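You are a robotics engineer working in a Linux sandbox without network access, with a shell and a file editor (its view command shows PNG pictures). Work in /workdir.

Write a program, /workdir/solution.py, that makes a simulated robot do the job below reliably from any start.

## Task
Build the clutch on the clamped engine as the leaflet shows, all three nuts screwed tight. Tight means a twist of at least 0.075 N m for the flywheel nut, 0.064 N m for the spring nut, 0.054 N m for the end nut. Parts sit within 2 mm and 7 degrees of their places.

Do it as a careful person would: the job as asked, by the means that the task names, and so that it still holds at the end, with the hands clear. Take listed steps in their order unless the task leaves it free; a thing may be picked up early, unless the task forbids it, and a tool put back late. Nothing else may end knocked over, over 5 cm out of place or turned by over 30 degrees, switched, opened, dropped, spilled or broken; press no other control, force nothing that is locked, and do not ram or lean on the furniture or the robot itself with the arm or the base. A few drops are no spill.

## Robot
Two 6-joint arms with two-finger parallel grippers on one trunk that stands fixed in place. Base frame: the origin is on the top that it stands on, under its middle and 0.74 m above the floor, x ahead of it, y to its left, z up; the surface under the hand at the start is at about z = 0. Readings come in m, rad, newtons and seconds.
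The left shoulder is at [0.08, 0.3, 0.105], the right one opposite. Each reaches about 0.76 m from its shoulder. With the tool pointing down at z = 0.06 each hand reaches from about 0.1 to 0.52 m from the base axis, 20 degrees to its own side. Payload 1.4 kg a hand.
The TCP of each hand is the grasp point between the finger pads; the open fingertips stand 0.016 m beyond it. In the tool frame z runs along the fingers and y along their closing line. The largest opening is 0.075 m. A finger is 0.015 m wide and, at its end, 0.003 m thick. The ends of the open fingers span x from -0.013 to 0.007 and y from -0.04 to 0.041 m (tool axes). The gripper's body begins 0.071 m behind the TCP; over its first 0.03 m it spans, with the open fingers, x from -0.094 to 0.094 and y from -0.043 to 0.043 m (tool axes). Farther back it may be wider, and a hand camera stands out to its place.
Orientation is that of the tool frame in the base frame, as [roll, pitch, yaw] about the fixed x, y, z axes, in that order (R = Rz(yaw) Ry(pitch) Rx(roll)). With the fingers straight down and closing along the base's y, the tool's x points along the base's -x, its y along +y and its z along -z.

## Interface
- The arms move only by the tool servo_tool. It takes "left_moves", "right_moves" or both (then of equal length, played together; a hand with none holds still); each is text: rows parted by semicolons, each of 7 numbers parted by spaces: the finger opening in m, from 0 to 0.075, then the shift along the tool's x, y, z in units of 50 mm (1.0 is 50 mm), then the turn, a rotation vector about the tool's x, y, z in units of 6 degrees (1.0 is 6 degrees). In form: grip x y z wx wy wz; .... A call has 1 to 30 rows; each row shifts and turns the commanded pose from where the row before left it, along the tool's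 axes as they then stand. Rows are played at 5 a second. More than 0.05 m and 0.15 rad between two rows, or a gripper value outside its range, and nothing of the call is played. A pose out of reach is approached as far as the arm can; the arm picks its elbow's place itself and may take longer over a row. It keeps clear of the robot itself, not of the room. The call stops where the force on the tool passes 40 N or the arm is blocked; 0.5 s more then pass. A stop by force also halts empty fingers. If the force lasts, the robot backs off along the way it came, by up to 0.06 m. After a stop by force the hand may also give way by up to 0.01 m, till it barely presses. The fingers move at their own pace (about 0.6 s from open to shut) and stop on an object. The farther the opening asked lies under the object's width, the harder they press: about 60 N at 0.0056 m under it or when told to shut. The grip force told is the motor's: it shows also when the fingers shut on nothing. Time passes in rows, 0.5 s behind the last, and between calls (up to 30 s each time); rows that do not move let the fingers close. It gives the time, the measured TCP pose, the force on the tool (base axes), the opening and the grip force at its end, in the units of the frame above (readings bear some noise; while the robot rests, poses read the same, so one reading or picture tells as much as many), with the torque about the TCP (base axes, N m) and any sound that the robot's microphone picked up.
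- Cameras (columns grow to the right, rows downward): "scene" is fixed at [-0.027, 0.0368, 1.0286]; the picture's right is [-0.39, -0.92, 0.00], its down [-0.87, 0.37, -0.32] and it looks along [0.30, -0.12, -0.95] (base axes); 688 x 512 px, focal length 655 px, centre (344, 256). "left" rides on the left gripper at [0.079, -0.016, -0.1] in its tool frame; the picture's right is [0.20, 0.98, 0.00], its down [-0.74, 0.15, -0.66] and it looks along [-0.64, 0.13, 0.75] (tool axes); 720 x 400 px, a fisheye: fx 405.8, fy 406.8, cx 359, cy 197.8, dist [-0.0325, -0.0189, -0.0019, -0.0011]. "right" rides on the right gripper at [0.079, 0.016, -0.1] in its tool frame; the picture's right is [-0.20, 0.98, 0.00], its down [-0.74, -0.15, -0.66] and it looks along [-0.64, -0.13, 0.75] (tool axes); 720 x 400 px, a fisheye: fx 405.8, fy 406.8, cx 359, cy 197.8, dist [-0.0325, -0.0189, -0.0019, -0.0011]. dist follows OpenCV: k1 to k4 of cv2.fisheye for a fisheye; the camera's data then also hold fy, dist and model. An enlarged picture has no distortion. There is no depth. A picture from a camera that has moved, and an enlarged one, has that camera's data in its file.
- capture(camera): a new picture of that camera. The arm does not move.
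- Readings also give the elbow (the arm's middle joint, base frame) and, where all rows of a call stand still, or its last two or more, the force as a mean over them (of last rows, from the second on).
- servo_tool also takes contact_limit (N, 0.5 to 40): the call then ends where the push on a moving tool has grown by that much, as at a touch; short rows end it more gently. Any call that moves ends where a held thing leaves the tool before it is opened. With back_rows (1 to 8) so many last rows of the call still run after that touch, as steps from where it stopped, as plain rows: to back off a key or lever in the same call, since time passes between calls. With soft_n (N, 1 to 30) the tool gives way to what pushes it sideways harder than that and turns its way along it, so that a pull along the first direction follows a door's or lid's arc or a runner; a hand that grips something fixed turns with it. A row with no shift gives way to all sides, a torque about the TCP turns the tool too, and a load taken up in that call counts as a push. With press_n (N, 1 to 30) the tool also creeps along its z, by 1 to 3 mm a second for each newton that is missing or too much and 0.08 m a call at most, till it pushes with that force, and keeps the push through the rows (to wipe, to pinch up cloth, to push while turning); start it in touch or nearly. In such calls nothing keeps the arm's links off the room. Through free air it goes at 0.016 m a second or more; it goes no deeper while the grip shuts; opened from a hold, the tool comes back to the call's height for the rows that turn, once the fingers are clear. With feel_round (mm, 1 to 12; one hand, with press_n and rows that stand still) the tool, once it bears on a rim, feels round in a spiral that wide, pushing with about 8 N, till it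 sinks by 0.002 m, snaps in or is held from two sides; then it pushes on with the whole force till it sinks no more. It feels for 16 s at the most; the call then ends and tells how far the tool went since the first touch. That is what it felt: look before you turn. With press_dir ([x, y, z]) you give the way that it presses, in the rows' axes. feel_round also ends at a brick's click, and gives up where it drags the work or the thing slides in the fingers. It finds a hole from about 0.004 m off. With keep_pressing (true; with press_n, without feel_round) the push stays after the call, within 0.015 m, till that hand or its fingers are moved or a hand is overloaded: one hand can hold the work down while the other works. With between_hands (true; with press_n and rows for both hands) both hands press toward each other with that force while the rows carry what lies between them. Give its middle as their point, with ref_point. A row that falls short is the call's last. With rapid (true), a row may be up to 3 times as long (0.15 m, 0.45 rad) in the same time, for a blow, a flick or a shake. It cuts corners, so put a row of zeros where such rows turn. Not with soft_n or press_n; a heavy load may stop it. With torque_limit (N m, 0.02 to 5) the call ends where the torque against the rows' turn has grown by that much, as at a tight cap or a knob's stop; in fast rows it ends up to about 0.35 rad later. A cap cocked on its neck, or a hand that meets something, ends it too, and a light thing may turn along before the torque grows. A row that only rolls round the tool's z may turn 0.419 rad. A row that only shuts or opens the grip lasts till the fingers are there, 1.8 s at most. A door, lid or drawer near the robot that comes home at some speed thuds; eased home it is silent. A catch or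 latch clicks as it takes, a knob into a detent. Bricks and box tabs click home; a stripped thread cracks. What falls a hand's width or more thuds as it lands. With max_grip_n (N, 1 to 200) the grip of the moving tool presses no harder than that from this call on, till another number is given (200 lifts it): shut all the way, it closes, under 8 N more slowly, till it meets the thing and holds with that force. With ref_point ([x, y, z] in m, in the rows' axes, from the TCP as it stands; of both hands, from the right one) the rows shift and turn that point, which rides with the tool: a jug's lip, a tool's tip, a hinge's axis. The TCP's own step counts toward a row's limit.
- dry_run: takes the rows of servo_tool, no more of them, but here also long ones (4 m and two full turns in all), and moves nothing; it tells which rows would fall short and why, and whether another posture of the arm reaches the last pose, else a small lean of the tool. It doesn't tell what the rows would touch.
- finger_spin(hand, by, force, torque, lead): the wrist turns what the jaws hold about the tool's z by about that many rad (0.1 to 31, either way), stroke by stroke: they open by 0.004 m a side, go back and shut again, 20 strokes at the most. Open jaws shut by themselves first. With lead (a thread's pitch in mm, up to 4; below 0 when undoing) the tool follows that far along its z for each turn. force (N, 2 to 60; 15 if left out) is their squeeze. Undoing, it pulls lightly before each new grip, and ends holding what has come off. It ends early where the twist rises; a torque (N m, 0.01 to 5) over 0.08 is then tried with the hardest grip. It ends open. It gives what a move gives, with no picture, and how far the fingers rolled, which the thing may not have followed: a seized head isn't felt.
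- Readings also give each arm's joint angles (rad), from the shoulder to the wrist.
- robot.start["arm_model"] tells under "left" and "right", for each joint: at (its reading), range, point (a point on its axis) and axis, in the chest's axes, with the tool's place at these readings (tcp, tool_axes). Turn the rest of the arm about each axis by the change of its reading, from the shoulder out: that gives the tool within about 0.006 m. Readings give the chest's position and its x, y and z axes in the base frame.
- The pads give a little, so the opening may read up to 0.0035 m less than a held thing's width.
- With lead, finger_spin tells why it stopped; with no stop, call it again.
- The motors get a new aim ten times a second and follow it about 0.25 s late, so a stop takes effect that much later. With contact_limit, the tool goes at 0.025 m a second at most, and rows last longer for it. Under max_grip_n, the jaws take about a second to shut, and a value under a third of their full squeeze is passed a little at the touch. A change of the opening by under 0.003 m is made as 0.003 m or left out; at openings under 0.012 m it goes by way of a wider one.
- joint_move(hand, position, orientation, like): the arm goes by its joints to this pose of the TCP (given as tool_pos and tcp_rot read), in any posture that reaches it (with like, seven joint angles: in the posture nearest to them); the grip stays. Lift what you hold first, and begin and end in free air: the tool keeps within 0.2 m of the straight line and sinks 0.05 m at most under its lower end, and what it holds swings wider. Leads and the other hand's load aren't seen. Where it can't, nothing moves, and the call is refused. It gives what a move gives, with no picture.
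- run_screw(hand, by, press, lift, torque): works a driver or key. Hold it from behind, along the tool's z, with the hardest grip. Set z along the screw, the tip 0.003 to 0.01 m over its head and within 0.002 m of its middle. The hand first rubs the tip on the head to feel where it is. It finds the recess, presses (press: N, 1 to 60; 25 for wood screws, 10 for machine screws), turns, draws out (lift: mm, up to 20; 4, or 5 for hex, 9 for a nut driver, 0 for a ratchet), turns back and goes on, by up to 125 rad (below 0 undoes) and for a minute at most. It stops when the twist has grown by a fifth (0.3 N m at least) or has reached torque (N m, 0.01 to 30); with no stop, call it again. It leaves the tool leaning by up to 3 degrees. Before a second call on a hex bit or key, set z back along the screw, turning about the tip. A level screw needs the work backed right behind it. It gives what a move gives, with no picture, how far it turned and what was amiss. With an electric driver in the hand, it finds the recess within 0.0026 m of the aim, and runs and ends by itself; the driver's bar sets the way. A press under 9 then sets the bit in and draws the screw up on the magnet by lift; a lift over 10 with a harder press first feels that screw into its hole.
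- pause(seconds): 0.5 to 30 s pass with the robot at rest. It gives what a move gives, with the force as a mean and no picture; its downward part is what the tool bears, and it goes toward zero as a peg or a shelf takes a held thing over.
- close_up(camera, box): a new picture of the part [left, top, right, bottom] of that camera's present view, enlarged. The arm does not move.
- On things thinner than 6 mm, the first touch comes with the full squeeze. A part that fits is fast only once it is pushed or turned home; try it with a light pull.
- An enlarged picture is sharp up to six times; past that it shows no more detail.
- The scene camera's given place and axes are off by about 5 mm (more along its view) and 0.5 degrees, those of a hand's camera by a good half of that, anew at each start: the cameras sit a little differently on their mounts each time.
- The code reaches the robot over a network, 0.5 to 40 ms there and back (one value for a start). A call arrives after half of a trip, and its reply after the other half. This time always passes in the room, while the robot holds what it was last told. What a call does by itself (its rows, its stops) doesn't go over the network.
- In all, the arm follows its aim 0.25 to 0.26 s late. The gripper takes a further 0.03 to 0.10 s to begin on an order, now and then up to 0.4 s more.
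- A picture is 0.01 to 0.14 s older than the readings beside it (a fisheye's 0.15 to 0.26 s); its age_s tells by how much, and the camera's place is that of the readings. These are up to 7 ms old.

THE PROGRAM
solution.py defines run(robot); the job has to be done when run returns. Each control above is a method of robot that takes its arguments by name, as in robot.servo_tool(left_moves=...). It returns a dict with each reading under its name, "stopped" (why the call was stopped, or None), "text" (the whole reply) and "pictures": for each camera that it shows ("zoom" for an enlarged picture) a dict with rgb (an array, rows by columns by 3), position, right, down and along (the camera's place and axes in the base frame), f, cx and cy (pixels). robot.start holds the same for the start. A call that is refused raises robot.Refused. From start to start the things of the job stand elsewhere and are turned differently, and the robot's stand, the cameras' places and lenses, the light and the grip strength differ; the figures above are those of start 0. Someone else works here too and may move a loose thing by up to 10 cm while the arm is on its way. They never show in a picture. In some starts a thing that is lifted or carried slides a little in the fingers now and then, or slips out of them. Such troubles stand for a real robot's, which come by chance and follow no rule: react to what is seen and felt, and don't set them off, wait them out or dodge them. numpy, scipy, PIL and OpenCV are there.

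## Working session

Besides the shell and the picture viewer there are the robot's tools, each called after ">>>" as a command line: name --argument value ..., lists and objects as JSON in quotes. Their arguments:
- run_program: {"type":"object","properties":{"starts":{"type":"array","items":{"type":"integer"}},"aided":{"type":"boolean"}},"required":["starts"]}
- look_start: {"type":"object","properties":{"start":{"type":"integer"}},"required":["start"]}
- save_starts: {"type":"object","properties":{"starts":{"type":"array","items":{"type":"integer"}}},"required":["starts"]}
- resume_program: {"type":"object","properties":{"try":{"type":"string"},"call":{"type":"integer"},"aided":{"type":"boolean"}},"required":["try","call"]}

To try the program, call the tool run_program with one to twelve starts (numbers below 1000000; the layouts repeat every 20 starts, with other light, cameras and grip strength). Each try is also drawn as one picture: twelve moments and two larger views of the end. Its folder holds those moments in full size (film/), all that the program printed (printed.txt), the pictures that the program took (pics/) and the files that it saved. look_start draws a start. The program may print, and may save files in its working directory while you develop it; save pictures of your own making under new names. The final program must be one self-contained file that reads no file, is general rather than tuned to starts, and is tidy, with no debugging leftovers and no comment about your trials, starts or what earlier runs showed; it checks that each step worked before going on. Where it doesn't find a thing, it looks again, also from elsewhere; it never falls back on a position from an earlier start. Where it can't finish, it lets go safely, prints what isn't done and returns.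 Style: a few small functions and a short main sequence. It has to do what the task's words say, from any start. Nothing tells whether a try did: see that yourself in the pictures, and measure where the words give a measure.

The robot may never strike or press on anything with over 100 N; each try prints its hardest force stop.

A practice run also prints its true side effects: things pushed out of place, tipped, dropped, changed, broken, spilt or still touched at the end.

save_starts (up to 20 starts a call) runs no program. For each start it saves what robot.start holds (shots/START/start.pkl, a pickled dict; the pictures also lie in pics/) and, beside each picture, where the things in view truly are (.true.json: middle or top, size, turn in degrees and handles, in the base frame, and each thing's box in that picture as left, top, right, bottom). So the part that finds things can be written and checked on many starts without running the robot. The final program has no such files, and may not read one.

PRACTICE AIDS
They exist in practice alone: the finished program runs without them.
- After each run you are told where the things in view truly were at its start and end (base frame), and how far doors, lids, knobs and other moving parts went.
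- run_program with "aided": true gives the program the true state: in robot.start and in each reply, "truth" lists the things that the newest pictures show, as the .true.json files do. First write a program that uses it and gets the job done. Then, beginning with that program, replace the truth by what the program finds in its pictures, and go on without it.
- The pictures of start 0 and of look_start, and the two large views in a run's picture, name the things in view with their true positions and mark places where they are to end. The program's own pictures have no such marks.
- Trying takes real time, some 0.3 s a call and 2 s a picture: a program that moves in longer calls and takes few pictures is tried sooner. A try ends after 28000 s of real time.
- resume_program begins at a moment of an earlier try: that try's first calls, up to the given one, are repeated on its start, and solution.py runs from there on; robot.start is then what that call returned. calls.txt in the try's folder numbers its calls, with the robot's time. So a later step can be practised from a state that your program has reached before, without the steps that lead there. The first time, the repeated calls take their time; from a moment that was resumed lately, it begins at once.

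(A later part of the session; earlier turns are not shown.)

```bash
cd /workdir; cat src/job.py
```

```text
# ---------------------------------------------------------------- planning grips

Grip = namedtuple('Grip', 'cost hand opening way')
OVER_TIP = (TIP + 7) * MM
LEANS = -35 * DEG, 47 * DEG


def hand_at(point, yaw, lean, deep=0.0):
    """A hand pose with the fingertips `deep` beyond a point."""
    return leaning_hand(point, yaw, lean) @ pose([-2 * MM * np.clip(lean / 0.3, -1, 1), 0, deep - FINGERTIP])


def lowest_fingertip(hand):
    return apply(hand, [[7 * MM, 0, FINGERTIP], [-6 * MM, 0, FINGERTIP]])[:, 2].min()


def rest_height(part):
    """Where a part's foot comes to rest when it is put on the shaft."""
    return part.seat + THREAD * (part in TIGHT)


def strain(arm, poses, obstacles, opening, slack, gap):
    """A cost for going through hand poses, infinite if one leaves less slack in the joints or less gap than given."""
    postures = [arm.posture(poses[0])]
    while len(postures) < len(poses) and arm.chain.slack(postures[-1]) >= slack:
        postures.append(arm.posture(poses[len(postures)], postures[-1]))
    least = min(arm.chain.slack(q) for q in postures)
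    if least < slack:
        return np.inf
    room = arm.gaps(postures, obstacles, opening).min()
    cramped = np.interp(room - gap, [0, 1.5 * MM, 4.5 * MM], [2.3, 0.3, 0], left=np.inf)
    return cramped + 0.2 * abs(postures[0][5]) + 4 * max(0.25 - least, 0)


def best_seat(bench, part, hand, slack):
    """The cost and the part's yaw of the best way down the shaft for a hand pose in the part's frame."""
    yaws = np.arange(0, 2 * np.pi - 0.01, part.period if part in KEYS else 15 * DEG)
    yaws += heading(bench.built[KEYS[part]]) if part in KEYS else bench.outward(np.zeros(3)) - heading(hand @ pose(R=DOWN))
    obstacles = bench.obstacles(part)
    return min((strain(bench.arm, [upright(EZ * z, yaw) @ hand for z in (OVER_TIP, rest_height(part) + 3 * MM)],
                       obstacles, part.girth + 12 * MM, slack, -2 * MM), yaw) for yaw in yaws)


def ways_to_grip(part, T):
    """Yield a cost, a hand pose in the part's frame and the width there, for a part at pose T."""
    if T[2, 2] > 0.7:
        for lean in np.array([0, 10, 20, 30, 40, -15, -30]) * DEG:
            for yaw in np.arange(0, 360, 15) * DEG:
                for higher in (0, 2 * MM) if part.height > 6 * MM else (0,):
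                    yield 2 * abs(lean) + 150 * higher, hand_at(EZ * (part.tips + higher), yaw, lean), part.girth
    else:
        along = np.arctan2(T[1, 2], T[0, 2])
        for lean in np.array([0, 10, -10, 20, -20, 28, -28, -33, 36, 40, 44]) * DEG:
            for yaw in (along, along + np.pi):
                yield 3 + abs(lean), inverse(T) @ hand_at(part.middle(T), yaw + np.pi / 2, lean, 2 * MM), part.height
                for share in (0.56, 0.75, 0.35):
                    for aside in np.array([0, 12, -12, 22, -22, 30, -30]) * DEG:
                        hand = hand_at(apply(T, EZ * share * part.height), yaw, lean, (2.5 - 2 * abs(aside)) * MM)
                        yield abs(lean) + 4 * abs(aside) + 6 * abs(share - 0.56), upright(0, aside) @ inverse(T) @ hand, 2 * part.radius


def approach(bench, part, T, hand, width, obstacles):
    """The best way to bring the open fingers round a part, as a grip; its cost is infinite if there is none."""
    arm, H, best = bench.arm, T @ hand, Grip(np.inf, hand, 0, EZ)
    on_peg = T[2, 3] > 13 * MM and T[2, 2] > 0.99
    ways = [EZ * max(0.035, 0.055 - T[2, 3]), EZ * 0.025] + [-0.04 * H[:3, 2]] * (not on_peg)
    for rank, way in enumerate([EZ * (OVER_TIP - T[2, 3])] if T[2, 3] > NOSE * MM else ways):
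        sight = np.linspace(part.middle(T), (pose(way) @ H @ arm.mount)[:3, 3], 20)[2:]
        hidden = 3 * (clearance(ENGINE_BODY, sight, 0) < 4 * MM)
        for spare in np.array([16, 10, 6]) * MM:
            cost = strain(arm, [pose(way * s) @ H for s in (0, 0.3, 0.65, 1)], obstacles, width + spare, 0.06, 0)
            if cost < np.inf:
                best = min(best, Grip(cost + hidden + 0.3 * rank + 60 * (16 * MM - spare), hand, width + spare, way), key=lambda g: g.cost)
            if best.cost < 0.6:
                return best
    return best


def best_grip(bench, part, T, after):
    """The cheapest grip on a part at pose T, or None; `after` gives the cost of going on from a hand pose on it."""
    arm, obstacles, best = bench.arm, bench.obstacles(part), Grip(np.inf, None, 0, EZ)
    for cost, hand, width in sorted(ways_to_grip(part, T), key=lambda way: way[0]):
        cost += sum(2 for H in bench.failed_grips if np.linalg.norm(untwist(inverse(H) @ T @ hand) * [20, 20, 20, 1, 1, 1]) < 0.4)
        if cost < best.cost and arm.chain.slack(arm.posture(T @ hand)) > 0.06 and (cost := cost + after(hand)) < best.cost:
            grip = approach(bench, part, T, hand, width, obstacles)
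            if cost + grip.cost < best.cost and arm.may_go(pose(grip.way) @ T @ hand, T @ hand, grip.opening):
                best = grip._replace(cost=cost + grip.cost)
    return best if best.cost < np.inf else None


def direct_grip(bench, part, T):
    """A grip with which a part can go straight on the shaft, or None."""
    known = {}

    def after(hand):
        key = tuple(np.round(hand[2] if part not in KEYS else hand.ravel(), 4))
        if key not in known:
            known[key] = best_seat(bench, part, hand, 0.1)[0]
        return known[key]

    return best_grip(bench, part, T, after) if T[2, 2] > 0.7 else None


def upright_lean(hand):
    """The lean with which a hand with this pose on a part holds the part upright."""
    return np.pi / 2 if abs(hand[2, 1]) > 0.5 else np.arctan2(-hand[2, 0], -hand[2, 2])


def tilt_left(hand):
    """How far a part stays tilted when a hand with this pose on it leans as far as it can."""
    return abs(upright_lean(hand) - np.clip(upright_lean(hand), *LEANS))


def standing_grip(bench, part, T):
    """A grip with which a part can be stood on the mat, or None."""
    return best_grip(bench, part, T, lambda hand: 8 * tilt_left(hand) if tilt_left(hand) < 20 * DEG else np.inf)


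def free_spots(bench):
    """Points of the mat with room round them, the handiest first."""
    points = GROUND[::7, ::7][bench.bare[::7, ::7] & bench.in_work_area(GROUND[::7, ::7])]
    room = clearance([thing for thing in bench.obstacles() if thing[2][0] < 1], points[:, None] + 4 * MM * EZ, 0)
    radius = np.linalg.norm((points - apply(bench.arm.base, bench.arm.chain.points[0]))[:, :2], axis=1)
    spots = []
    for i in np.argsort(0.15 * np.abs(radius - 0.3) - np.minimum(room, 0.07)):
        if room[i] > 0.03 and all(np.linalg.norm(points[i] - spot) > 0.04 for spot in spots):
            spots.append(points[i])
    return spots[:8]


def best_lay(bench, part):
    """A pose on the mat for the part in hand from which the job can go on, standing if the grip allows."""
    arm, hand = bench.arm, inverse(bench.arm.held)
    stands = tilt_left(hand) < 24 * DEG
    lean = np.clip(upright_lean(hand) if stands else wrap(upright_lean(hand) - np.pi / 2, np.pi), *LEANS)
    lay = part.resting((leaning_hand(0, 0, lean) @ arm.held)[:3, :3])
    lay[2, 3] += max(0, -lowest_fingertip(lay @ hand))
    obstacles, best = bench.obstacles(), (np.inf, None)
    for spot in free_spots(bench):
        for T in (upright(spot, yaw) @ lay for yaw in np.arange(0, 360, 15) * DEG):
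            poses, opening = [pose(EZ * z) @ T @ hand for z in (0.03, 0)], arm.width + 16 * MM
            cost = strain(arm, poses, obstacles, opening, 0.08, 0)
            if cost < best[0] and arm.may_go(*poses, opening):
                grip = direct_grip(bench, part, upright(spot, heading(T))) if stands else standing_grip(bench, part, T)
                best = min(best, (cost + (grip.cost if grip else 20), T), key=lambda found: found[0])
        if best[0] < 5:
            break
    if best[1] is None:
        raise Trouble(f'there is no room to set the {part.name} down')
    return best[1]


# ---------------------------------------------------------------- taking and setting down

def travel(bench, T):
    bench.arm.correction = np.eye(4)
    bench.arm.travel(T, bench.obstacles() + [slab(30)])


def plan_grip(bench, part):
    T = bench.loose[part]
    grip = direct_grip(bench, part, T) or standing_grip(bench, part, T) or best_grip(bench, part, T, lambda hand: 0)
    if grip is None:
        bench.misses[part].append(part.middle(bench.loose.pop(part)))
        raise Trouble(f'there is no way to grip the {part.name}')
    note(part.name, 'grip', round(grip.cost, 2), 'lean', round(angle_between((T @ grip.hand)[:3, 2], -EZ) / DEG), 'open', grip.opening, grip.way)  #dbg
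    bench.last_grip = T @ grip.hand
    return grip


def look_in_hand(bench):
    """Measure how the part sits between the fingers."""
    arm, part = bench.arm, bench.arm.part
    guess, doubt = arm.pose @ arm.held, np.r_[[1.5 * MM] * 3, 0.04, 0.04, 0.1]
    view = arm.look(apply(guess, [[0, 0, 0], EZ * part.height]), part.radius + 7 * MM)

    def fit(guesses, reach, doubt):
        T, quality = match(view, part, guesses, reach, bench.covers(part), doubt)
        return T, quality - 0.15 * max(abs(part.middle(inverse(arm.pose) @ T)[1]) / MM - 1.3, 0)

    T, quality = fit([guess], 3 * MM, doubt)
    if quality < 0.72:
        tipped = [arm.pose @ pose(EZ * 0.012, turn(EY * tip * DEG)) @ pose(-EZ * 0.012) @ arm.held for tip in range(-40, 41, 10)]
        T, quality = max((T, quality + 0.05), fit(tipped, 8 * MM, 3 * doubt), key=lambda found: found[1])
    note('  held', round(quality, 2), untwist(inverse(guess) @ T) / U6, 'y', round(part.middle(inverse(arm.pose) @ T)[1] / MM, 2), arm.width, versus(part, T)); keep(view, 'held', name=part.name, fit=T, quality=quality, hand=arm.pose)  #dbg
    if quality < 0.55:
        raise Trouble(f'the {part.name} is not seen in the fingers')
    if part is SPRING:  # the fingers hide its sides, so the picture does not tell its distance
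        ray = unit(part.middle(T) - view.pose[:3, 3])
        T = pose(ray * (ray @ (part.middle(guess) - part.middle(T)))) @ T
    held, middle = inverse(arm.pose) @ T, part.middle(inverse(arm.pose) @ T)
    square = turn_onto(held[:3, 2], held[:3, 2] * [1, 0, 1]) if abs(held[1, 2]) < 0.15 else np.eye(3)
    arm.held = pose(middle, square) @ pose(-middle) @ held


def close_on(arm, part, T):
    """Shut the fingers on a part at pose T."""
    arm.grip(0, max_grip_n=15 if part is SPRING else 25)
    arm.grip(0)
    arm.part, arm.held = part, inverse(arm.pose) @ T


def come_over(bench, part):
    """Take the open hand over a loose part and look at it; returns the grip, fitted to what is seen."""
    for _ in range(4):
        planned, grip = bench.loose[part], plan_grip(bench, part)
        bench.arm.grip(grip.opening)
        travel(bench, pose(grip.way) @ planned @ grip.hand)
        if np.hypot(*planned[:2, 3]) < 0.09:
            bench.fix()
        T = inspect(bench, part, 9 * MM)
        change = untwist(inverse(planned) @ T)
        if np.linalg.norm(change[:3]) < 7 * MM and np.linalg.norm(change[3:5]) < 6 * DEG and abs(change[5]) < 8 * DEG:
            break
    shifted = pose(part.middle(T) - part.middle(planned)) @ planned
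    return grip._replace(hand=inverse(T) @ shifted @ grip.hand) if T[2, 2] < 0.7 else grip


def pick(bench, part):
    """Take a loose part, looking at it again on the way down and once it is lifted."""
    arm, grip, T = bench.arm, come_over(bench, part), bench.loose[part]
    near = pose(unit(grip.way) * np.clip(part.height - part.tips, 8 * MM, 12 * MM)) @ T @ grip.hand
    arm.glide(pose(grip.way) @ T @ grip.hand)
    if arm.glide(near, step=6 * MM, contact_limit=18):
        raise Trouble(f'something is in the way to the {part.name}')
    arm.nudge(near)
    H = pose(part.middle(inspect(bench, part, 3 * MM)) - part.middle(T)) @ T @ grip.hand
    arm.glide(H, step=4 * MM)
    arm.settle(H, 0.8 * MM)
    note('  at', untwist(inverse(H) @ arm.pose) / U6, arm.force)  #dbg
    if np.linalg.norm((arm.pose - H)[:3, 3] * [1, 1, 0.7]) > 3.5 * MM:
        arm.glide(pose(grip.way) @ arm.pose, step=6 * MM)
        raise Trouble(f'the fingers do not get round the {part.name}')
    close_on(arm, part, bench.loose.pop(part))
    arm.glide(pose(grip.way) @ arm.pose, step=6 * MM)
    look_in_hand(bench)


def open_up(arm, spare):
    arm.part, arm.command = None, arm.reading
    arm.grip(arm.width + spare)


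def set_down(bench):
    """Set the part in hand on a free spot of the mat."""
    arm, part = bench.arm, bench.arm.part
    T = best_lay(bench, part)
    note('lay', part.middle(T) / MM, 'tilt', round(angle_between(T[:3, 2], EZ) / DEG))  #dbg
    H = T @ inverse(arm.held)
    travel(bench, pose(EZ * 0.03) @ H)
    arm.glide(pose(EZ * 4 * MM) @ H, step=6 * MM, contact_limit=10)
    arm.nudge(pose(EZ * 3 * MM) @ H)
    arm.glide(pose(-EZ * 4 * MM) @ H, step=2 * MM, rest=2)
    note('  down', untwist(inverse(T) @ arm.pose @ arm.held) / U6, arm.force)  #dbg
    open_up(arm, 16 * MM)
    arm.glide(pose(EZ * 0.03) @ arm.pose, step=6 * MM)
    bench.loose[part] = upright([*T[:2, 3], 0], heading(T)) if T[2, 2] > 0.7 else T
    inspect(bench, part, 12 * MM)


# ---------------------------------------------------------------- building on the shaft

def line_up(bench, S, tolerance):
    """Bring the part in hand to pose S on the shaft's axis, by pictures of it and of the engine."""
    arm = bench.arm
    arm.glide(S @ inverse(arm.held), step=4 * MM)
    arm.nudge(S @ inverse(arm.held))
    look_in_hand(bench)
    for k in range(4):
        bench.fix([(arm.part.outline, arm.pose @ arm.held)], learn=k == 0)
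        off = untwist(inverse(S) @ arm.pose @ arm.held)
        note('  off', off / U6, versus(arm.part, arm.pose @ arm.held))  #dbg
        if np.hypot(*off[:2]) < tolerance and np.abs(off[3:]).max() < 1.5 * DEG:
            return
        arm.settle(S @ inverse(arm.held), 0.5 * MM, 2)


def press_down(arm, S, z):
    """Lower the part in hand along the axis of S to the height z, wiggling it if it catches; returns whether it got there."""
    def aim(height, side=(0, 0), yaw=0.0):
        return upright([*S[:2, 3] + side, height], heading(S) + yaw) @ inverse(arm.held)

    def height():
        return (arm.pose @ arm.held)[2, 3]

    for size in (0, 0.5, 1.0):
        if size:
            poses = [aim(height() - 5 * MM, 3.5 * MM * size * np.sin(a / 6) * np.array([np.cos(a), np.sin(a)]), 0.16 * size * np.sin(0.67 * a))
                     for a in np.arange(24) * np.pi / 4]
            arm.play([arm.chain.forward(arm.posture(T, arm.q)) for T in poses])
        arm.glide(aim(z - 2 * MM), step=3 * MM, contact_limit=10)
        note('  pressed', size, round(z / MM, 1), round(height() / MM, 1), arm.force, versus(arm.part, arm.pose @ arm.held))  #dbg
        if height() < z + 2.5 * MM:
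            return True
    return False


def pass_edge(bench, yaw, edge, end, tolerance):
    """Take the part in hand past an edge on the shaft and on to the height `end`; returns whether it passed."""
    arm = bench.arm
    floor = {COLLET: NOSE * MM, FLYWHEEL: 0}.get(arm.part, PLATE.seat)  # what the fingertips would land on
    end = max(end, floor - lowest_fingertip(inverse(arm.held)))
    for side in np.array([0, 1, -1, 2, -2]) * MM:
        S = upright(side * unit(arm.pose[:3, 0] * [1, 1, 0]) + EZ * (edge + 3.5 * MM), yaw)
        line_up(bench, S, tolerance)
        if press_down(arm, S, max(edge - 6 * MM, end)):
            if end < edge - 6 * MM:
                press_down(arm, upright(0, yaw), end)
            return True
    return False


def put_on_shaft(bench, yaw):
    """Thread the part in hand on the shaft, take it down to its place and let go."""
    arm, part = bench.arm, bench.arm.part
    travel(bench, upright(EZ * OVER_TIP, yaw) @ inverse(arm.held))
    try:
        if part.meets:
            pass_edge(bench, yaw, TIP * MM, part.meets + 3.5 * MM, 1.5 * MM)
            pass_edge(bench, yaw, part.meets, part.seat, 0.5 * MM)
        elif not pass_edge(bench, yaw, TIP * MM, rest_height(part), 0.6 * MM):
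            raise Trouble(f'the {part.name} does not go on the shaft')
        open_up(arm, 12 * MM)
    finally:
        if arm.part is None:
            bench.built[part] = upright(EZ * rest_height(part), yaw)


def measure_on_shaft(bench, part):
    """Find how high a part sits on the shaft, and how it is turned; returns whether it is seen there."""
    arm, T, covers = bench.arm, bench.built[part], bench.covers(part)[1:]
    bench.fix(learn=True)
    for top in (T[2, 3] + 10 * MM, TIP * MM + 3 * MM):
        view = arm.look([EZ * part.seat, EZ * (top + part.height)], part.radius + 4 * MM)
        guesses = [upright(EZ * z, heading(T)) for z in np.arange(part.seat, top, 2.5 * MM)]
        U, quality = match(view, part, guesses, 2 * MM, covers, np.r_[0.7 * MM, 0.7 * MM, 2 * MM, 0.02, 0.02, 0.1])
        eye, ray = view.pose[:3, 3], part.middle(U) - view.pose[:3, 3]
        middle = eye - ray * (eye[:2] @ ray[:2]) / (ray[:2] @ ray[:2])
        note('  on shaft', part.name, round(quality, 2), round(colour_of(bench, view, part, U), 2), untwist(U) / U6, 'z', round((middle[2] - part.height / 2) / MM, 1), versus(part, upright(EZ * (middle[2] - part.height / 2), heading(U)))); keep(view, 'seat', name=part.name, fit=U, quality=quality)  #dbg
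        if quality > 0.5 and np.hypot(*middle[:2]) < 2.5 * MM:
            bench.built[part] = upright(EZ * (middle[2] - part.height / 2), heading(U))
            return True
    return False


def sweep(arm, start, end, **options):
    """Turn the hand round the shaft; start and end give the fingertips' height, the yaw and the lean."""
    q, path = arm.q, []
    for z, yaw, lean in np.linspace(start, end, int(np.abs(np.subtract(end, start)) @ [15, 8, 8]) + 2)[1:]:
        q = arm.posture(hand_at(EZ * z, yaw, lean), q)
        path.append(arm.chain.forward(q))
    return arm.play(path, **options)


def round_shaft(bench):
    """The fingertips' height, the yaw and the lean of the hand at the shaft."""
    H, out = bench.arm.pose, bench.outward(np.zeros(3))
    return apply(H, EZ * FINGERTIP)[2], out + wrap(heading(H @ pose(R=DOWN)) - out), np.arcsin(-H[2, 0])


def widest_stroke(bench, z):
    """How far the hand can turn to either side round the shaft with its fingertips at the height z, and its lean for that."""
    arm, out = bench.arm, bench.outward(np.zeros(3))
    for span, lean in ((1.7, 0), (1.7, 0.1), (1.35, 0.2), (1.0, 0.25), (0.7, 0.35)):
        if all(arm.chain.slack(arm.posture(hand_at(EZ * z, out + yaw, lean))) > 0.03 for yaw in (-span, 0, span)):
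            break
    return span, lean


def stroke(bench, z, force, limit):
    """Grip a nut with the fingertips at the height z and turn it clockwise.

    Returns how far it may have sunk, and whether the twist grew to the limit.
    """
    arm, out, (span, lean) = bench.arm, bench.outward(np.zeros(3)), widest_stroke(bench, z)
    start, sunk = (z, out + span, lean), PITCH * span / np.pi
    sweep(arm, round_shaft(bench), start)
    arm.nudge(hand_at(EZ * z, out + span, lean))
    arm.grip(0, max_grip_n=force)
    arm.grip(0)
    width, squeeze = arm.width, arm.reply['right_finger_force']  #dbg
    stop = sweep(arm, start, (z - sunk, out - span, lean), torque_limit=limit)
    note('  stroke', span, lean, round(force), round(limit, 3), stop and stop[11:17], width, squeeze, 'yaw', round((round_shaft(bench)[1] - out) / DEG), *(truth_of(p) for p in TIGHT if p is list(bench.built)[-1]))  #dbg
    open_up(arm, 14 * MM)
    return sunk, 'torque' in (stop or '')


def tighten(bench, part):
    """Screw a nut down, stroke by stroke, until the twist has twice grown well over what is asked."""
    z, limit, stops, idle = bench.built[part][2, 3], 1.5 * TIGHT[part], 0, 0
    while stops < 2 and idle < 10:
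        force = 1.5 * limit / (FRICTION * part.girth) * min(1.15 ** idle, 1.6)
        sunk, stopped = stroke(bench, z + part.tips + 1 * MM, force, limit)
        z, stops = max(z - sunk, part.seat), (stops + 1) * stopped
        idle += z == part.seat and not stopped
    z += part.tips + 1 * MM
    sweep(bench.arm, round_shaft(bench), (z, bench.outward(np.zeros(3)), max(widest_stroke(bench, z)[1], 0.1)))
    if not measure_on_shaft(bench, part) or bench.built[part][2, 3] > part.seat + 2.2 * MM or stops < 2:
        raise Trouble(f'the {part.name} is not tight yet')


def leave_shaft(bench):
    """Open the fingers wide and rise over the shaft's tip."""
    arm = bench.arm
    arm.grip(0.055)
    z, yaw, lean = round_shaft(bench)
    H = pose(EZ * max(OVER_TIP + 3 * MM - z, 0)) @ arm.pose
    if arm.chain.slack(arm.posture(H, arm.q)) > 0:
        arm.glide(H, step=10 * MM)
    else:
        sweep(arm, (z, yaw, lean), (OVER_TIP + 3 * MM, bench.outward(np.zeros(3)), 0.3))


def secure(bench, part):
    """See that a part has come to its place on the shaft, and screw it tight if it is a nut."""
    bench.arm.grip(part.girth + 20 * MM)
    if not measure_on_shaft(bench, part):
        del bench.built[part]
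        raise Trouble(f'the {part.name} is not on the shaft')
    if bench.built[part][2, 3] > rest_height(part) + 2.5 * MM:
        bench.loose[part] = bench.built.pop(part)
        raise Trouble(f'the {part.name} has not come down to its place')
    if part in TIGHT:
        bench.arm.correction = np.eye(4)
        tighten(bench, part)
    if part is FLYWHEEL_NUT:
        measure_on_shaft(bench, FLYWHEEL)


def back_off(bench):
    """If the hand is round the shaft, take it, and what it holds, up over the tip."""
    arm = bench.arm
    arm.command, tips = arm.reading, apply(arm.pose, EZ * FINGERTIP)
    if np.hypot(*tips[:2]) < 20 * MM and arm.part:
        arm.glide(pose(EZ * max(OVER_TIP - (arm.pose @ arm.held)[2, 3], 0)) @ arm.pose, step=6 * MM)
    elif np.hypot(*tips[:2]) < 20 * MM:
        leave_shaft(bench)


def advance(bench, part):
    """Take the next step with a part; returns whether it is done."""
    arm = bench.arm
    if arm.part:
        set_down(bench)
    if part not in bench.built:
        if part not in bench.loose:
            locate(bench, part)
        pick(bench, part)
        cost, yaw = best_seat(bench, part, inverse(arm.held), 0.03)
        if cost == np.inf or tilt_left(inverse(arm.held)):
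            return False
        put_on_shaft(bench, yaw)
    secure(bench, part)
    return True


def install(bench, part):
    """Get one part to its place, starting over from wherever a mishap leaves it."""
    for _ in range(12):
        try:
            back_off(bench)
            if advance(bench, part):
                return
        except (Trouble, bench.arm.robot.Refused) as trouble:
            note('TROUBLE', trouble, truth_of(part))  #dbg
            print(f'Trying again: {trouble}.')
            bench.failed_grips.append(bench.last_grip)
    raise Trouble(f'the {part.name} could not be fitted')


def withdraw(bench):
    """Set down whatever is still in the fingers and take the hand well clear of the work."""
    arm = bench.arm
    back_off(bench)
    if arm.part:
        set_down(bench)
    place = apply(arm.base, [0.25, -0.3, 0.195])
    travel(bench, leaning_hand(place, bench.outward(place), 15 * DEG))
```

```bash
cd /workdir; cat src/geo.py src/view.py
```

```text
from collections import namedtuple
from functools import cached_property, lru_cache
from itertools import combinations

import cv2
import numpy as np
from scipy.spatial.transform import Rotation

MM = 1e-3
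DEG = np.pi / 180
EX, EY, EZ = np.eye(3)


# ---------------------------------------------------------------- rigid motions

def turn(vector):
    return cv2.Rodrigues(np.asarray(vector, float))[0]


def turn_vector(R):
    return Rotation.from_matrix(R).as_rotvec()


def pose(position=(0, 0, 0), R=None):
    T = np.eye(4)
    T[:3, 3] = position
    if R is not None:
        T[:3, :3] = R
    return T


def inverse(T):
    return pose(-T[:3, :3].T @ T[:3, 3], T[:3, :3].T)


def apply(T, points):
    return np.asarray(points, float) @ T[:3, :3].T + T[:3, 3]


def twist(v):
    """The small motion with shift v[:3] and rotation vector v[3:]."""
    return pose(v[:3], turn(v[3:]))


def untwist(T):
    return np.r_[T[:3, 3], turn_vector(T[:3, :3])]


def cross(a, b):
    return a[..., [1, 2, 0]] * b[..., [2, 0, 1]] - a[..., [2, 0, 1]] * b[..., [1, 2, 0]]


def unit(v):
    v = np.asarray(v, float)
    return v / np.maximum(np.linalg.norm(v, axis=-1, keepdims=True), 1e-12)


def orthonormal(M):
    U, _, V = np.linalg.svd(np.asarray(M, float))
    return U @ V


def turn_onto(a, b):
    """The shortest rotation that takes direction a to direction b."""
    axis = np.cross(a, b)
    return turn(unit(axis) * np.arctan2(np.linalg.norm(axis), np.dot(a, b)))


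def wrap(angle, period=2 * np.pi):
    return (angle + period / 2) % period - period / 2


def heading(T):
    return np.arctan2(T[1, 0], T[0, 0])


def angle_between(a, b):
    return np.arctan2(np.linalg.norm(np.cross(a, b)), np.dot(a, b))


def upright(position, yaw=0.0):
    return pose(position, turn(EZ * yaw))


def turn_level(T, point):
    """The motion about an upright axis that moves the point sideways as T does."""
    R = turn(EZ * heading(T))
    return pose((apply(T, point) - R @ point) * [1, 1, 0], R)


# ---------------------------------------------------------------- pictures and edge fitting

class View:
    """A picture with its lens; `pose` places the camera in the room."""

    def __init__(self, picture):
        self.rgb = picture['rgb']
        axes = np.array([picture['right'], picture['down'], picture['along']], float)
        self.pose = pose(picture['position'], orthonormal(axes.T))
        self.focal = np.array([picture['f'], picture.get('fy', picture['f'])])
        self.centre = np.array([picture['cx'], picture['cy']])
        self.dist = picture['dist'] if picture.get('model') == 'fisheye' else None
        self.size = np.array(self.rgb.shape[1::-1])
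        self.covers, self.ground = [], None

    def _bend(self, angle):
        return 1 + np.polyval(np.r_[self.dist[::-1], 0], angle ** 2)

    def pixels(self, X):
        """Pixels of points given in the camera's frame."""
        if self.dist is None:
            return X[..., :2] / np.maximum(X[..., 2:], 1e-3) * self.focal + self.centre
        angle = np.minimum(np.arctan2(np.linalg.norm(X[..., :2], axis=-1, keepdims=True), X[..., 2:]), 1.4)
        return unit(X[..., :2]) * angle * self._bend(angle) * self.focal + self.centre

    def project(self, points):
        return self.pixels(apply(inverse(self.pose), points))

    def rays(self, pixels):
        m = (np.asarray(pixels, float) - self.centre) / self.focal
        if self.dist is None:
            local = unit(np.concatenate([m, np.ones_like(m[..., :1])], -1))
        else:
            bent = angle = np.linalg.norm(m, axis=-1, keepdims=True)
            for _ in range(6):
                angle = bent / self._bend(angle)
            local = np.concatenate([unit(m) * np.sin(angle), np.cos(angle)], -1)
        return local @ self.pose[:3, :3].T

    def at_height(self, pixels, z):
        rays = self.rays(pixels)
        return self.pose[:3, 3] + rays * (z - self.pose[2, 3]) / np.minimum(rays[..., 2:], -1e-3)

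    def shows(self, pixels, margin=2):
        return np.all((pixels >= margin) & (pixels < self.size - 1 - margin), -1)

    def sees(self, points, covers=()):
        """Which points are in the picture and not behind a cover; covers are (shape, pose) pairs."""
        seen = self.shows(self.project(points))
        for cover, T in [*self.covers, *covers]:
            seen[seen] = ~cover.hides(apply(inverse(T), points[seen]), apply(inverse(T), self.pose[:3, 3]))
        return seen

    def scale(self, point):
        """Pixels to the metre at a point."""
        return self.focal[0] / np.linalg.norm(point - self.pose[:3, 3])

    @lru_cache(maxsize=6)
    def tones(self):
        """Log colours, in which an edge is as strong in shadow as in light."""
        return np.log(cv2.GaussianBlur(self.rgb.astype(np.float32), (0, 0), 0.8) + 25)

    @cached_property
    def colours(self):
        """At a quarter of the size: the log ratios of red and of blue to green, and the lightness against the median."""
        small = cv2.resize(self.rgb, None, fx=0.25, fy=0.25, interpolation=cv2.INTER_AREA)
        red, green, blue = np.moveaxis(np.log(small.astype(np.float32) + 25), -1, 0)
        light = (red + green + blue) / 3
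        return np.dstack([red - green, blue - green, light - np.median(light)])

    def read(self, small, points):
        """The values of a quarter-size picture where the points are seen."""
        return sample(small, (self.project(points) - 1.5) / 4)

    def directions(self, corner, size, stride, tint):
        """For each of twelve directions, how clearly a shrunk piece of the picture shows an edge that faces that way."""
        move = np.float32(np.c_[np.eye(2), -corner])
        piece = cv2.warpAffine(self.tones(), move, tuple(size * stride), flags=cv2.INTER_NEAREST, borderValue=[np.nan] * 3)
        small = cv2.transform(cv2.GaussianBlur(cv2.resize(piece, tuple(size), interpolation=cv2.INTER_AREA), (5, 5), 0.7), tint.T)
        gx, gy = (np.nan_to_num(cv2.Sobel(small, cv2.CV_32F, *d) / 4) for d in ((1, 0), (0, 1)))
        xx, xy, yy = (gx * gx).sum(2), (gx * gy).sum(2), (gy * gy).sum(2)
        a = (np.arange(12, dtype=np.float32) * np.pi / 12)[:, None, None]
        across = xx * np.cos(a) ** 2 + xy * np.sin(2 * a) + yy * np.sin(a) ** 2
        return np.maximum(across - 3 * (xx + yy - across), 0) / (xx + yy + 0.012)


def sample(image, pixels):
    flat = np.asarray(pixels, np.float32).reshape(-1, 2)
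    grid = np.resize(flat, (len(flat) // 256 + 1, 256, 2))
    values = cv2.remap(image, grid, None, cv2.INTER_LINEAR, borderMode=cv2.BORDER_REPLICATE)
    return values.reshape((-1,) + image.shape[2:])[:len(flat)].reshape(np.shape(pixels)[:-1] + image.shape[2:])


class Shape:
    """The edges and the solid body of a rigid thing, built from sizes in millimetres."""

    def __init__(self, spacing=1.0):
        self.spacing = spacing
        self.lines, self.walls, self.wires, self.solids = [], [], [], []
        self.tint, self.roughness = np.eye(3), 0.06

    def _count(self, length):
        return max(3, int(length / self.spacing))

    def line(self, a, b, frame=np.eye(4)):
        a, b = np.array(a, float), np.array(b, float)
        n = self._count(np.linalg.norm(b - a))
        points = a + (np.arange(n)[:, None] + 0.5) / n * (b - a)
        self.lines.append((apply(frame, points * MM), np.tile(frame[:3, :3] @ unit(b - a), (n, 1))))

    def rim(self, radius, z, frame=np.eye(4)):
        n = max(12, self._count(2 * np.pi * radius))
        a = (np.arange(n) + 0.5) * 2 * np.pi / n
        points = np.c_[radius * np.cos(a), radius * np.sin(a), np.full(n, z)]
        tangents = np.c_[-np.sin(a), np.cos(a), np.zeros(n)]
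        self.lines.append((apply(frame, points * MM), tangents @ frame[:3, :3].T))

    def polygon(self, corners, z, frame=np.eye(4), trim=0.0):
        for a, b in zip(corners, np.roll(corners, -1, 0)):
            cut = unit(np.subtract(b, a)) * trim
            self.line([*(a + cut), z], [*(b - cut), z], frame)

    def wall(self, r0, z0, r1, z1, frame=np.eye(4)):
        """The outline of a cylinder or cone, which depends on the eye."""
        n = self._count(abs(z1 - z0))
        s = (np.arange(n) + 0.5) / n
        self.walls.append((frame, (r0 + s * (r1 - r0)) * MM, (z0 + s * (z1 - z0)) * MM, (r1 - r0) / (z1 - z0)))

    def hoop(self, radius, z, wire):
        """A ring of round wire; of a shape with hoops, only the outline against the background counts."""
        self.rim(radius, z)
        self.wires.append((*self.lines.pop(), wire * MM))

    def round_solid(self, r0, z0, r1, z1, bore=0.0, frame=np.eye(4)):
        def inside(points):
            x, y, z = np.moveaxis(apply(inverse(frame), points), -1, 0) / MM
            r = np.hypot(x, y)
            return (z > z0 + 0.1) & (z < z1 - 0.1) & (r < r0 + (r1 - r0) * (z - z0) / (z1 - z0) - 0.1) & (r >= bore)
        self.solids.append(inside)

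    def box_solid(self, low, high):
        low, high = (np.array(low) + 0.1) * MM, (np.array(high) - 0.1) * MM
        self.solids.append(lambda points: np.all((points > low) & (points < high), -1))

    def drum(self, r0, z0, r1, z1, bore=0.0, frame=np.eye(4), rims=(True, True)):
        for shown, radius, z in zip(rims, (r0, r1), (z0, z1)):
            if shown:
                self.rim(radius, z, frame)
        self.wall(r0, z0, r1, z1, frame)
        self.round_solid(r0, z0, r1, z1, bore, frame)

    def middle(self):
        return self.edges(EX)[0].mean(0)

    def edges(self, eye):
        """Edge points and their directions for an eye, all in the thing's own frame."""
        found = list(self.lines)
        for frame, r, z, slope in self.walls:
            e = apply(inverse(frame), eye)
            spread = np.arccos(np.clip((r[0] + slope * (e[2] - z[0])) / max(np.hypot(*e[:2]), 1e-6), -1, 1))
            for a in np.arctan2(e[1], e[0]) + np.array([-spread, spread]):
                along = frame[:3, :3] @ unit([slope * np.cos(a), slope * np.sin(a), 1])
                found.append((apply(frame, np.c_[r * np.cos(a), r * np.sin(a), z]), np.tile(along, (len(r), 1))))
        for points, tangents, wire in self.wires:
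            found += [(points + side * wire * unit(np.cross(tangents, eye - points)), tangents) for side in (-1, 1)]
        return np.concatenate([f[0] for f in found]), np.concatenate([f[1] for f in found])

    def hides(self, points, eye):
        steps = np.r_[0.4, 0.8, np.arange(1.5, 20, 1.2), np.arange(20, 110, 3.0)] * MM
        steps = np.r_[steps, -steps] if self.wires else steps
        along = points[:, None] + unit(eye - points)[:, None] * steps[:, None]
        hidden = np.zeros(len(points), bool)
        for inside in self.solids:
            hidden |= inside(along).any(1)
        return hidden


def visible_edges(view, shape, T, covers=(), most=1000):
    """The edges of a shape at pose T that the view shows, and their share of those that face it."""
    eye = apply(inverse(T), view.pose[:3, 3])
    points, tangents = shape.edges(eye)
    keep = np.linspace(0, len(points) - 1, min(most, len(points))).astype(int)
    facing = keep[~shape.hides(points[keep], eye)]
    keep = facing[view.sees(apply(T, points[facing]), covers)]
    return points[keep], tangents[keep], len(keep) / max(len(facing), 1)


def edge_normals(view, T, points, tangents):
    pixels = view.project(apply(T, points))
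    along = unit(view.project(apply(T, points + tangents * 1e-5)) - pixels)
    return pixels, along[:, ::-1] * [1, -1]


def edge_peaks(view, pixels, normals, reach, tint=np.eye(3), most=3):
    """Offsets along the normals, and strengths, of the strongest colour steps within reach."""
    offsets = np.arange(-reach - 2, reach + 3)
    line = pixels[:, None] + normals[:, None] * offsets[:, None]
    aside = (normals[:, ::-1] * [-1, 1])[:, None]
    profile = sum(sample(view.tones(), line + aside * s) for s in (-2, -1, 0, 1, 2)) @ tint / 5
    step = np.linalg.norm(profile[:, 2:] - profile[:, :-2], axis=-1)
    before, here, after = step[:, :-2], step[:, 1:-1], step[:, 2:]
    peak = np.where((here > before) & (here >= after), here, 0)
    exact = offsets[2:-2] + (before - after) / np.minimum(2 * (before - 2 * here + after), -1e-6)
    best = np.argsort(-peak, 1)[:, :most]
    strength = np.take_along_axis(peak, best, 1)
    return np.where(strength > 0, np.take_along_axis(exact, best, 1), 0), np.clip((strength - 0.04) / 0.25, 0, 1)


def best_shifts(view, shape, guesses, reach, covers=(), grain=None):
    """For each guess: a score, and the picture shift up to `reach` metres that lays its edges best on the picture's."""
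    scale = view.scale(guesses[0][:3, 3])
    stride = max(1, round((grain or max(reach / 14, 0.2 * MM)) * scale))
    edges = [visible_edges(view, shape, T, covers, most=130) for T in guesses]
    seen = np.concatenate([view.project(apply(T, points)) for T, (points, _, _) in zip(guesses, edges)])
    r, found = min(int(reach * scale / stride) + 1, 40), [(0.0, np.zeros(2))] * len(guesses)
    if len(seen):
        corner = seen.min(0).astype(int) - (r + 4) * stride
        maps = view.directions(corner, (seen.max(0) - corner).astype(int) // stride + r + 6, stride, shape.tint)
    for i, (T, (points, tangents, share)) in enumerate(zip(guesses, edges)):
        if len(points) >= 12:
            pixels, normals = edge_normals(view, T, points, tangents)
            kinds = np.round(np.arctan2(normals[:, 1], normals[:, 0]) / np.pi * len(maps)).astype(int) % len(maps)
            cells = np.round((pixels - corner + 0.5) / stride - 0.5).astype(int) - r
            score = sum(maps[k, y:y + 2 * r + 1, x:x + 2 * r + 1] for k, (x, y) in zip(kinds, cells)) / len(points)
            shift = np.array(np.unravel_index(score.argmax(), score.shape))[::-1] - r
            found[i] = score.max() * min(1, share / 0.7), shift * stride
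    return found


def fit_pose(view, shape, guess, doubt, search=0.0, covers=(), pivot=np.eye(4)):
    """Refine the pose of a shape on its edges in a picture, after a search as far as `search` round the guess.

    `doubt` holds the standard errors of the guess, as shifts and turns of the pivot frame.
    Returns the pose and the share of the visible edges that the picture confirms.
    """
    def placed(s):
        return guess @ pivot @ twist(s * doubt) @ inverse(pivot)

    def slopes(points):
        pixels = view.project(apply(placed(state), points))
        return np.stack([(view.project(apply(placed(state + 1e-3 * d), points)) - pixels) / 1e-3 for d in np.eye(6)], -1)

    state = np.zeros(6)
    if search:
        J = slopes(shape.middle()[None])[0]
        state = J.T @ np.linalg.solve(J @ J.T + np.eye(2), best_shifts(view, shape, [guess], search, covers)[0][1])
    scale = view.scale(guess[:3, 3])
    fine = max(0.7, shape.roughness * MM * scale)
    first = min(max(0.7 * MM, search / 8) * scale + 3, 14)
    for width in (max(int(w), round(4 * fine)) for w in (first, first / 1.5, first / 2.5, 0)):
        points, tangents, share = visible_edges(view, shape, placed(state), covers, most=600)
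        if len(points) < 12:
            return guess, 0.0
        pixels, normals = edge_normals(view, placed(state), points, tangents)
        offsets, strength = edge_peaks(view, pixels, normals, width, shape.tint)
        J = np.einsum('ni,nij->nj', normals, slopes(points))
        change = np.zeros(6)
        for sigma in np.geomspace(width / 1.7, max(fine, width / 5), 8):
            weight = strength * np.exp(-0.5 * ((offsets - (J @ change)[:, None]) / sigma) ** 2)
            weight /= (weight.sum(1, keepdims=True) + 0.15) * (2 * sigma) ** 2
            change = np.linalg.solve((J.T * weight.sum(1)) @ J + np.eye(6), J.T @ (weight * offsets).sum(1) - state)
        state = state + change
    close = np.abs(offsets - (J @ change)[:, None]) < 1.85 * fine
    return placed(state), np.minimum((strength * close).max(1) * 3, 1).mean() * min(1, share / 0.3)
```

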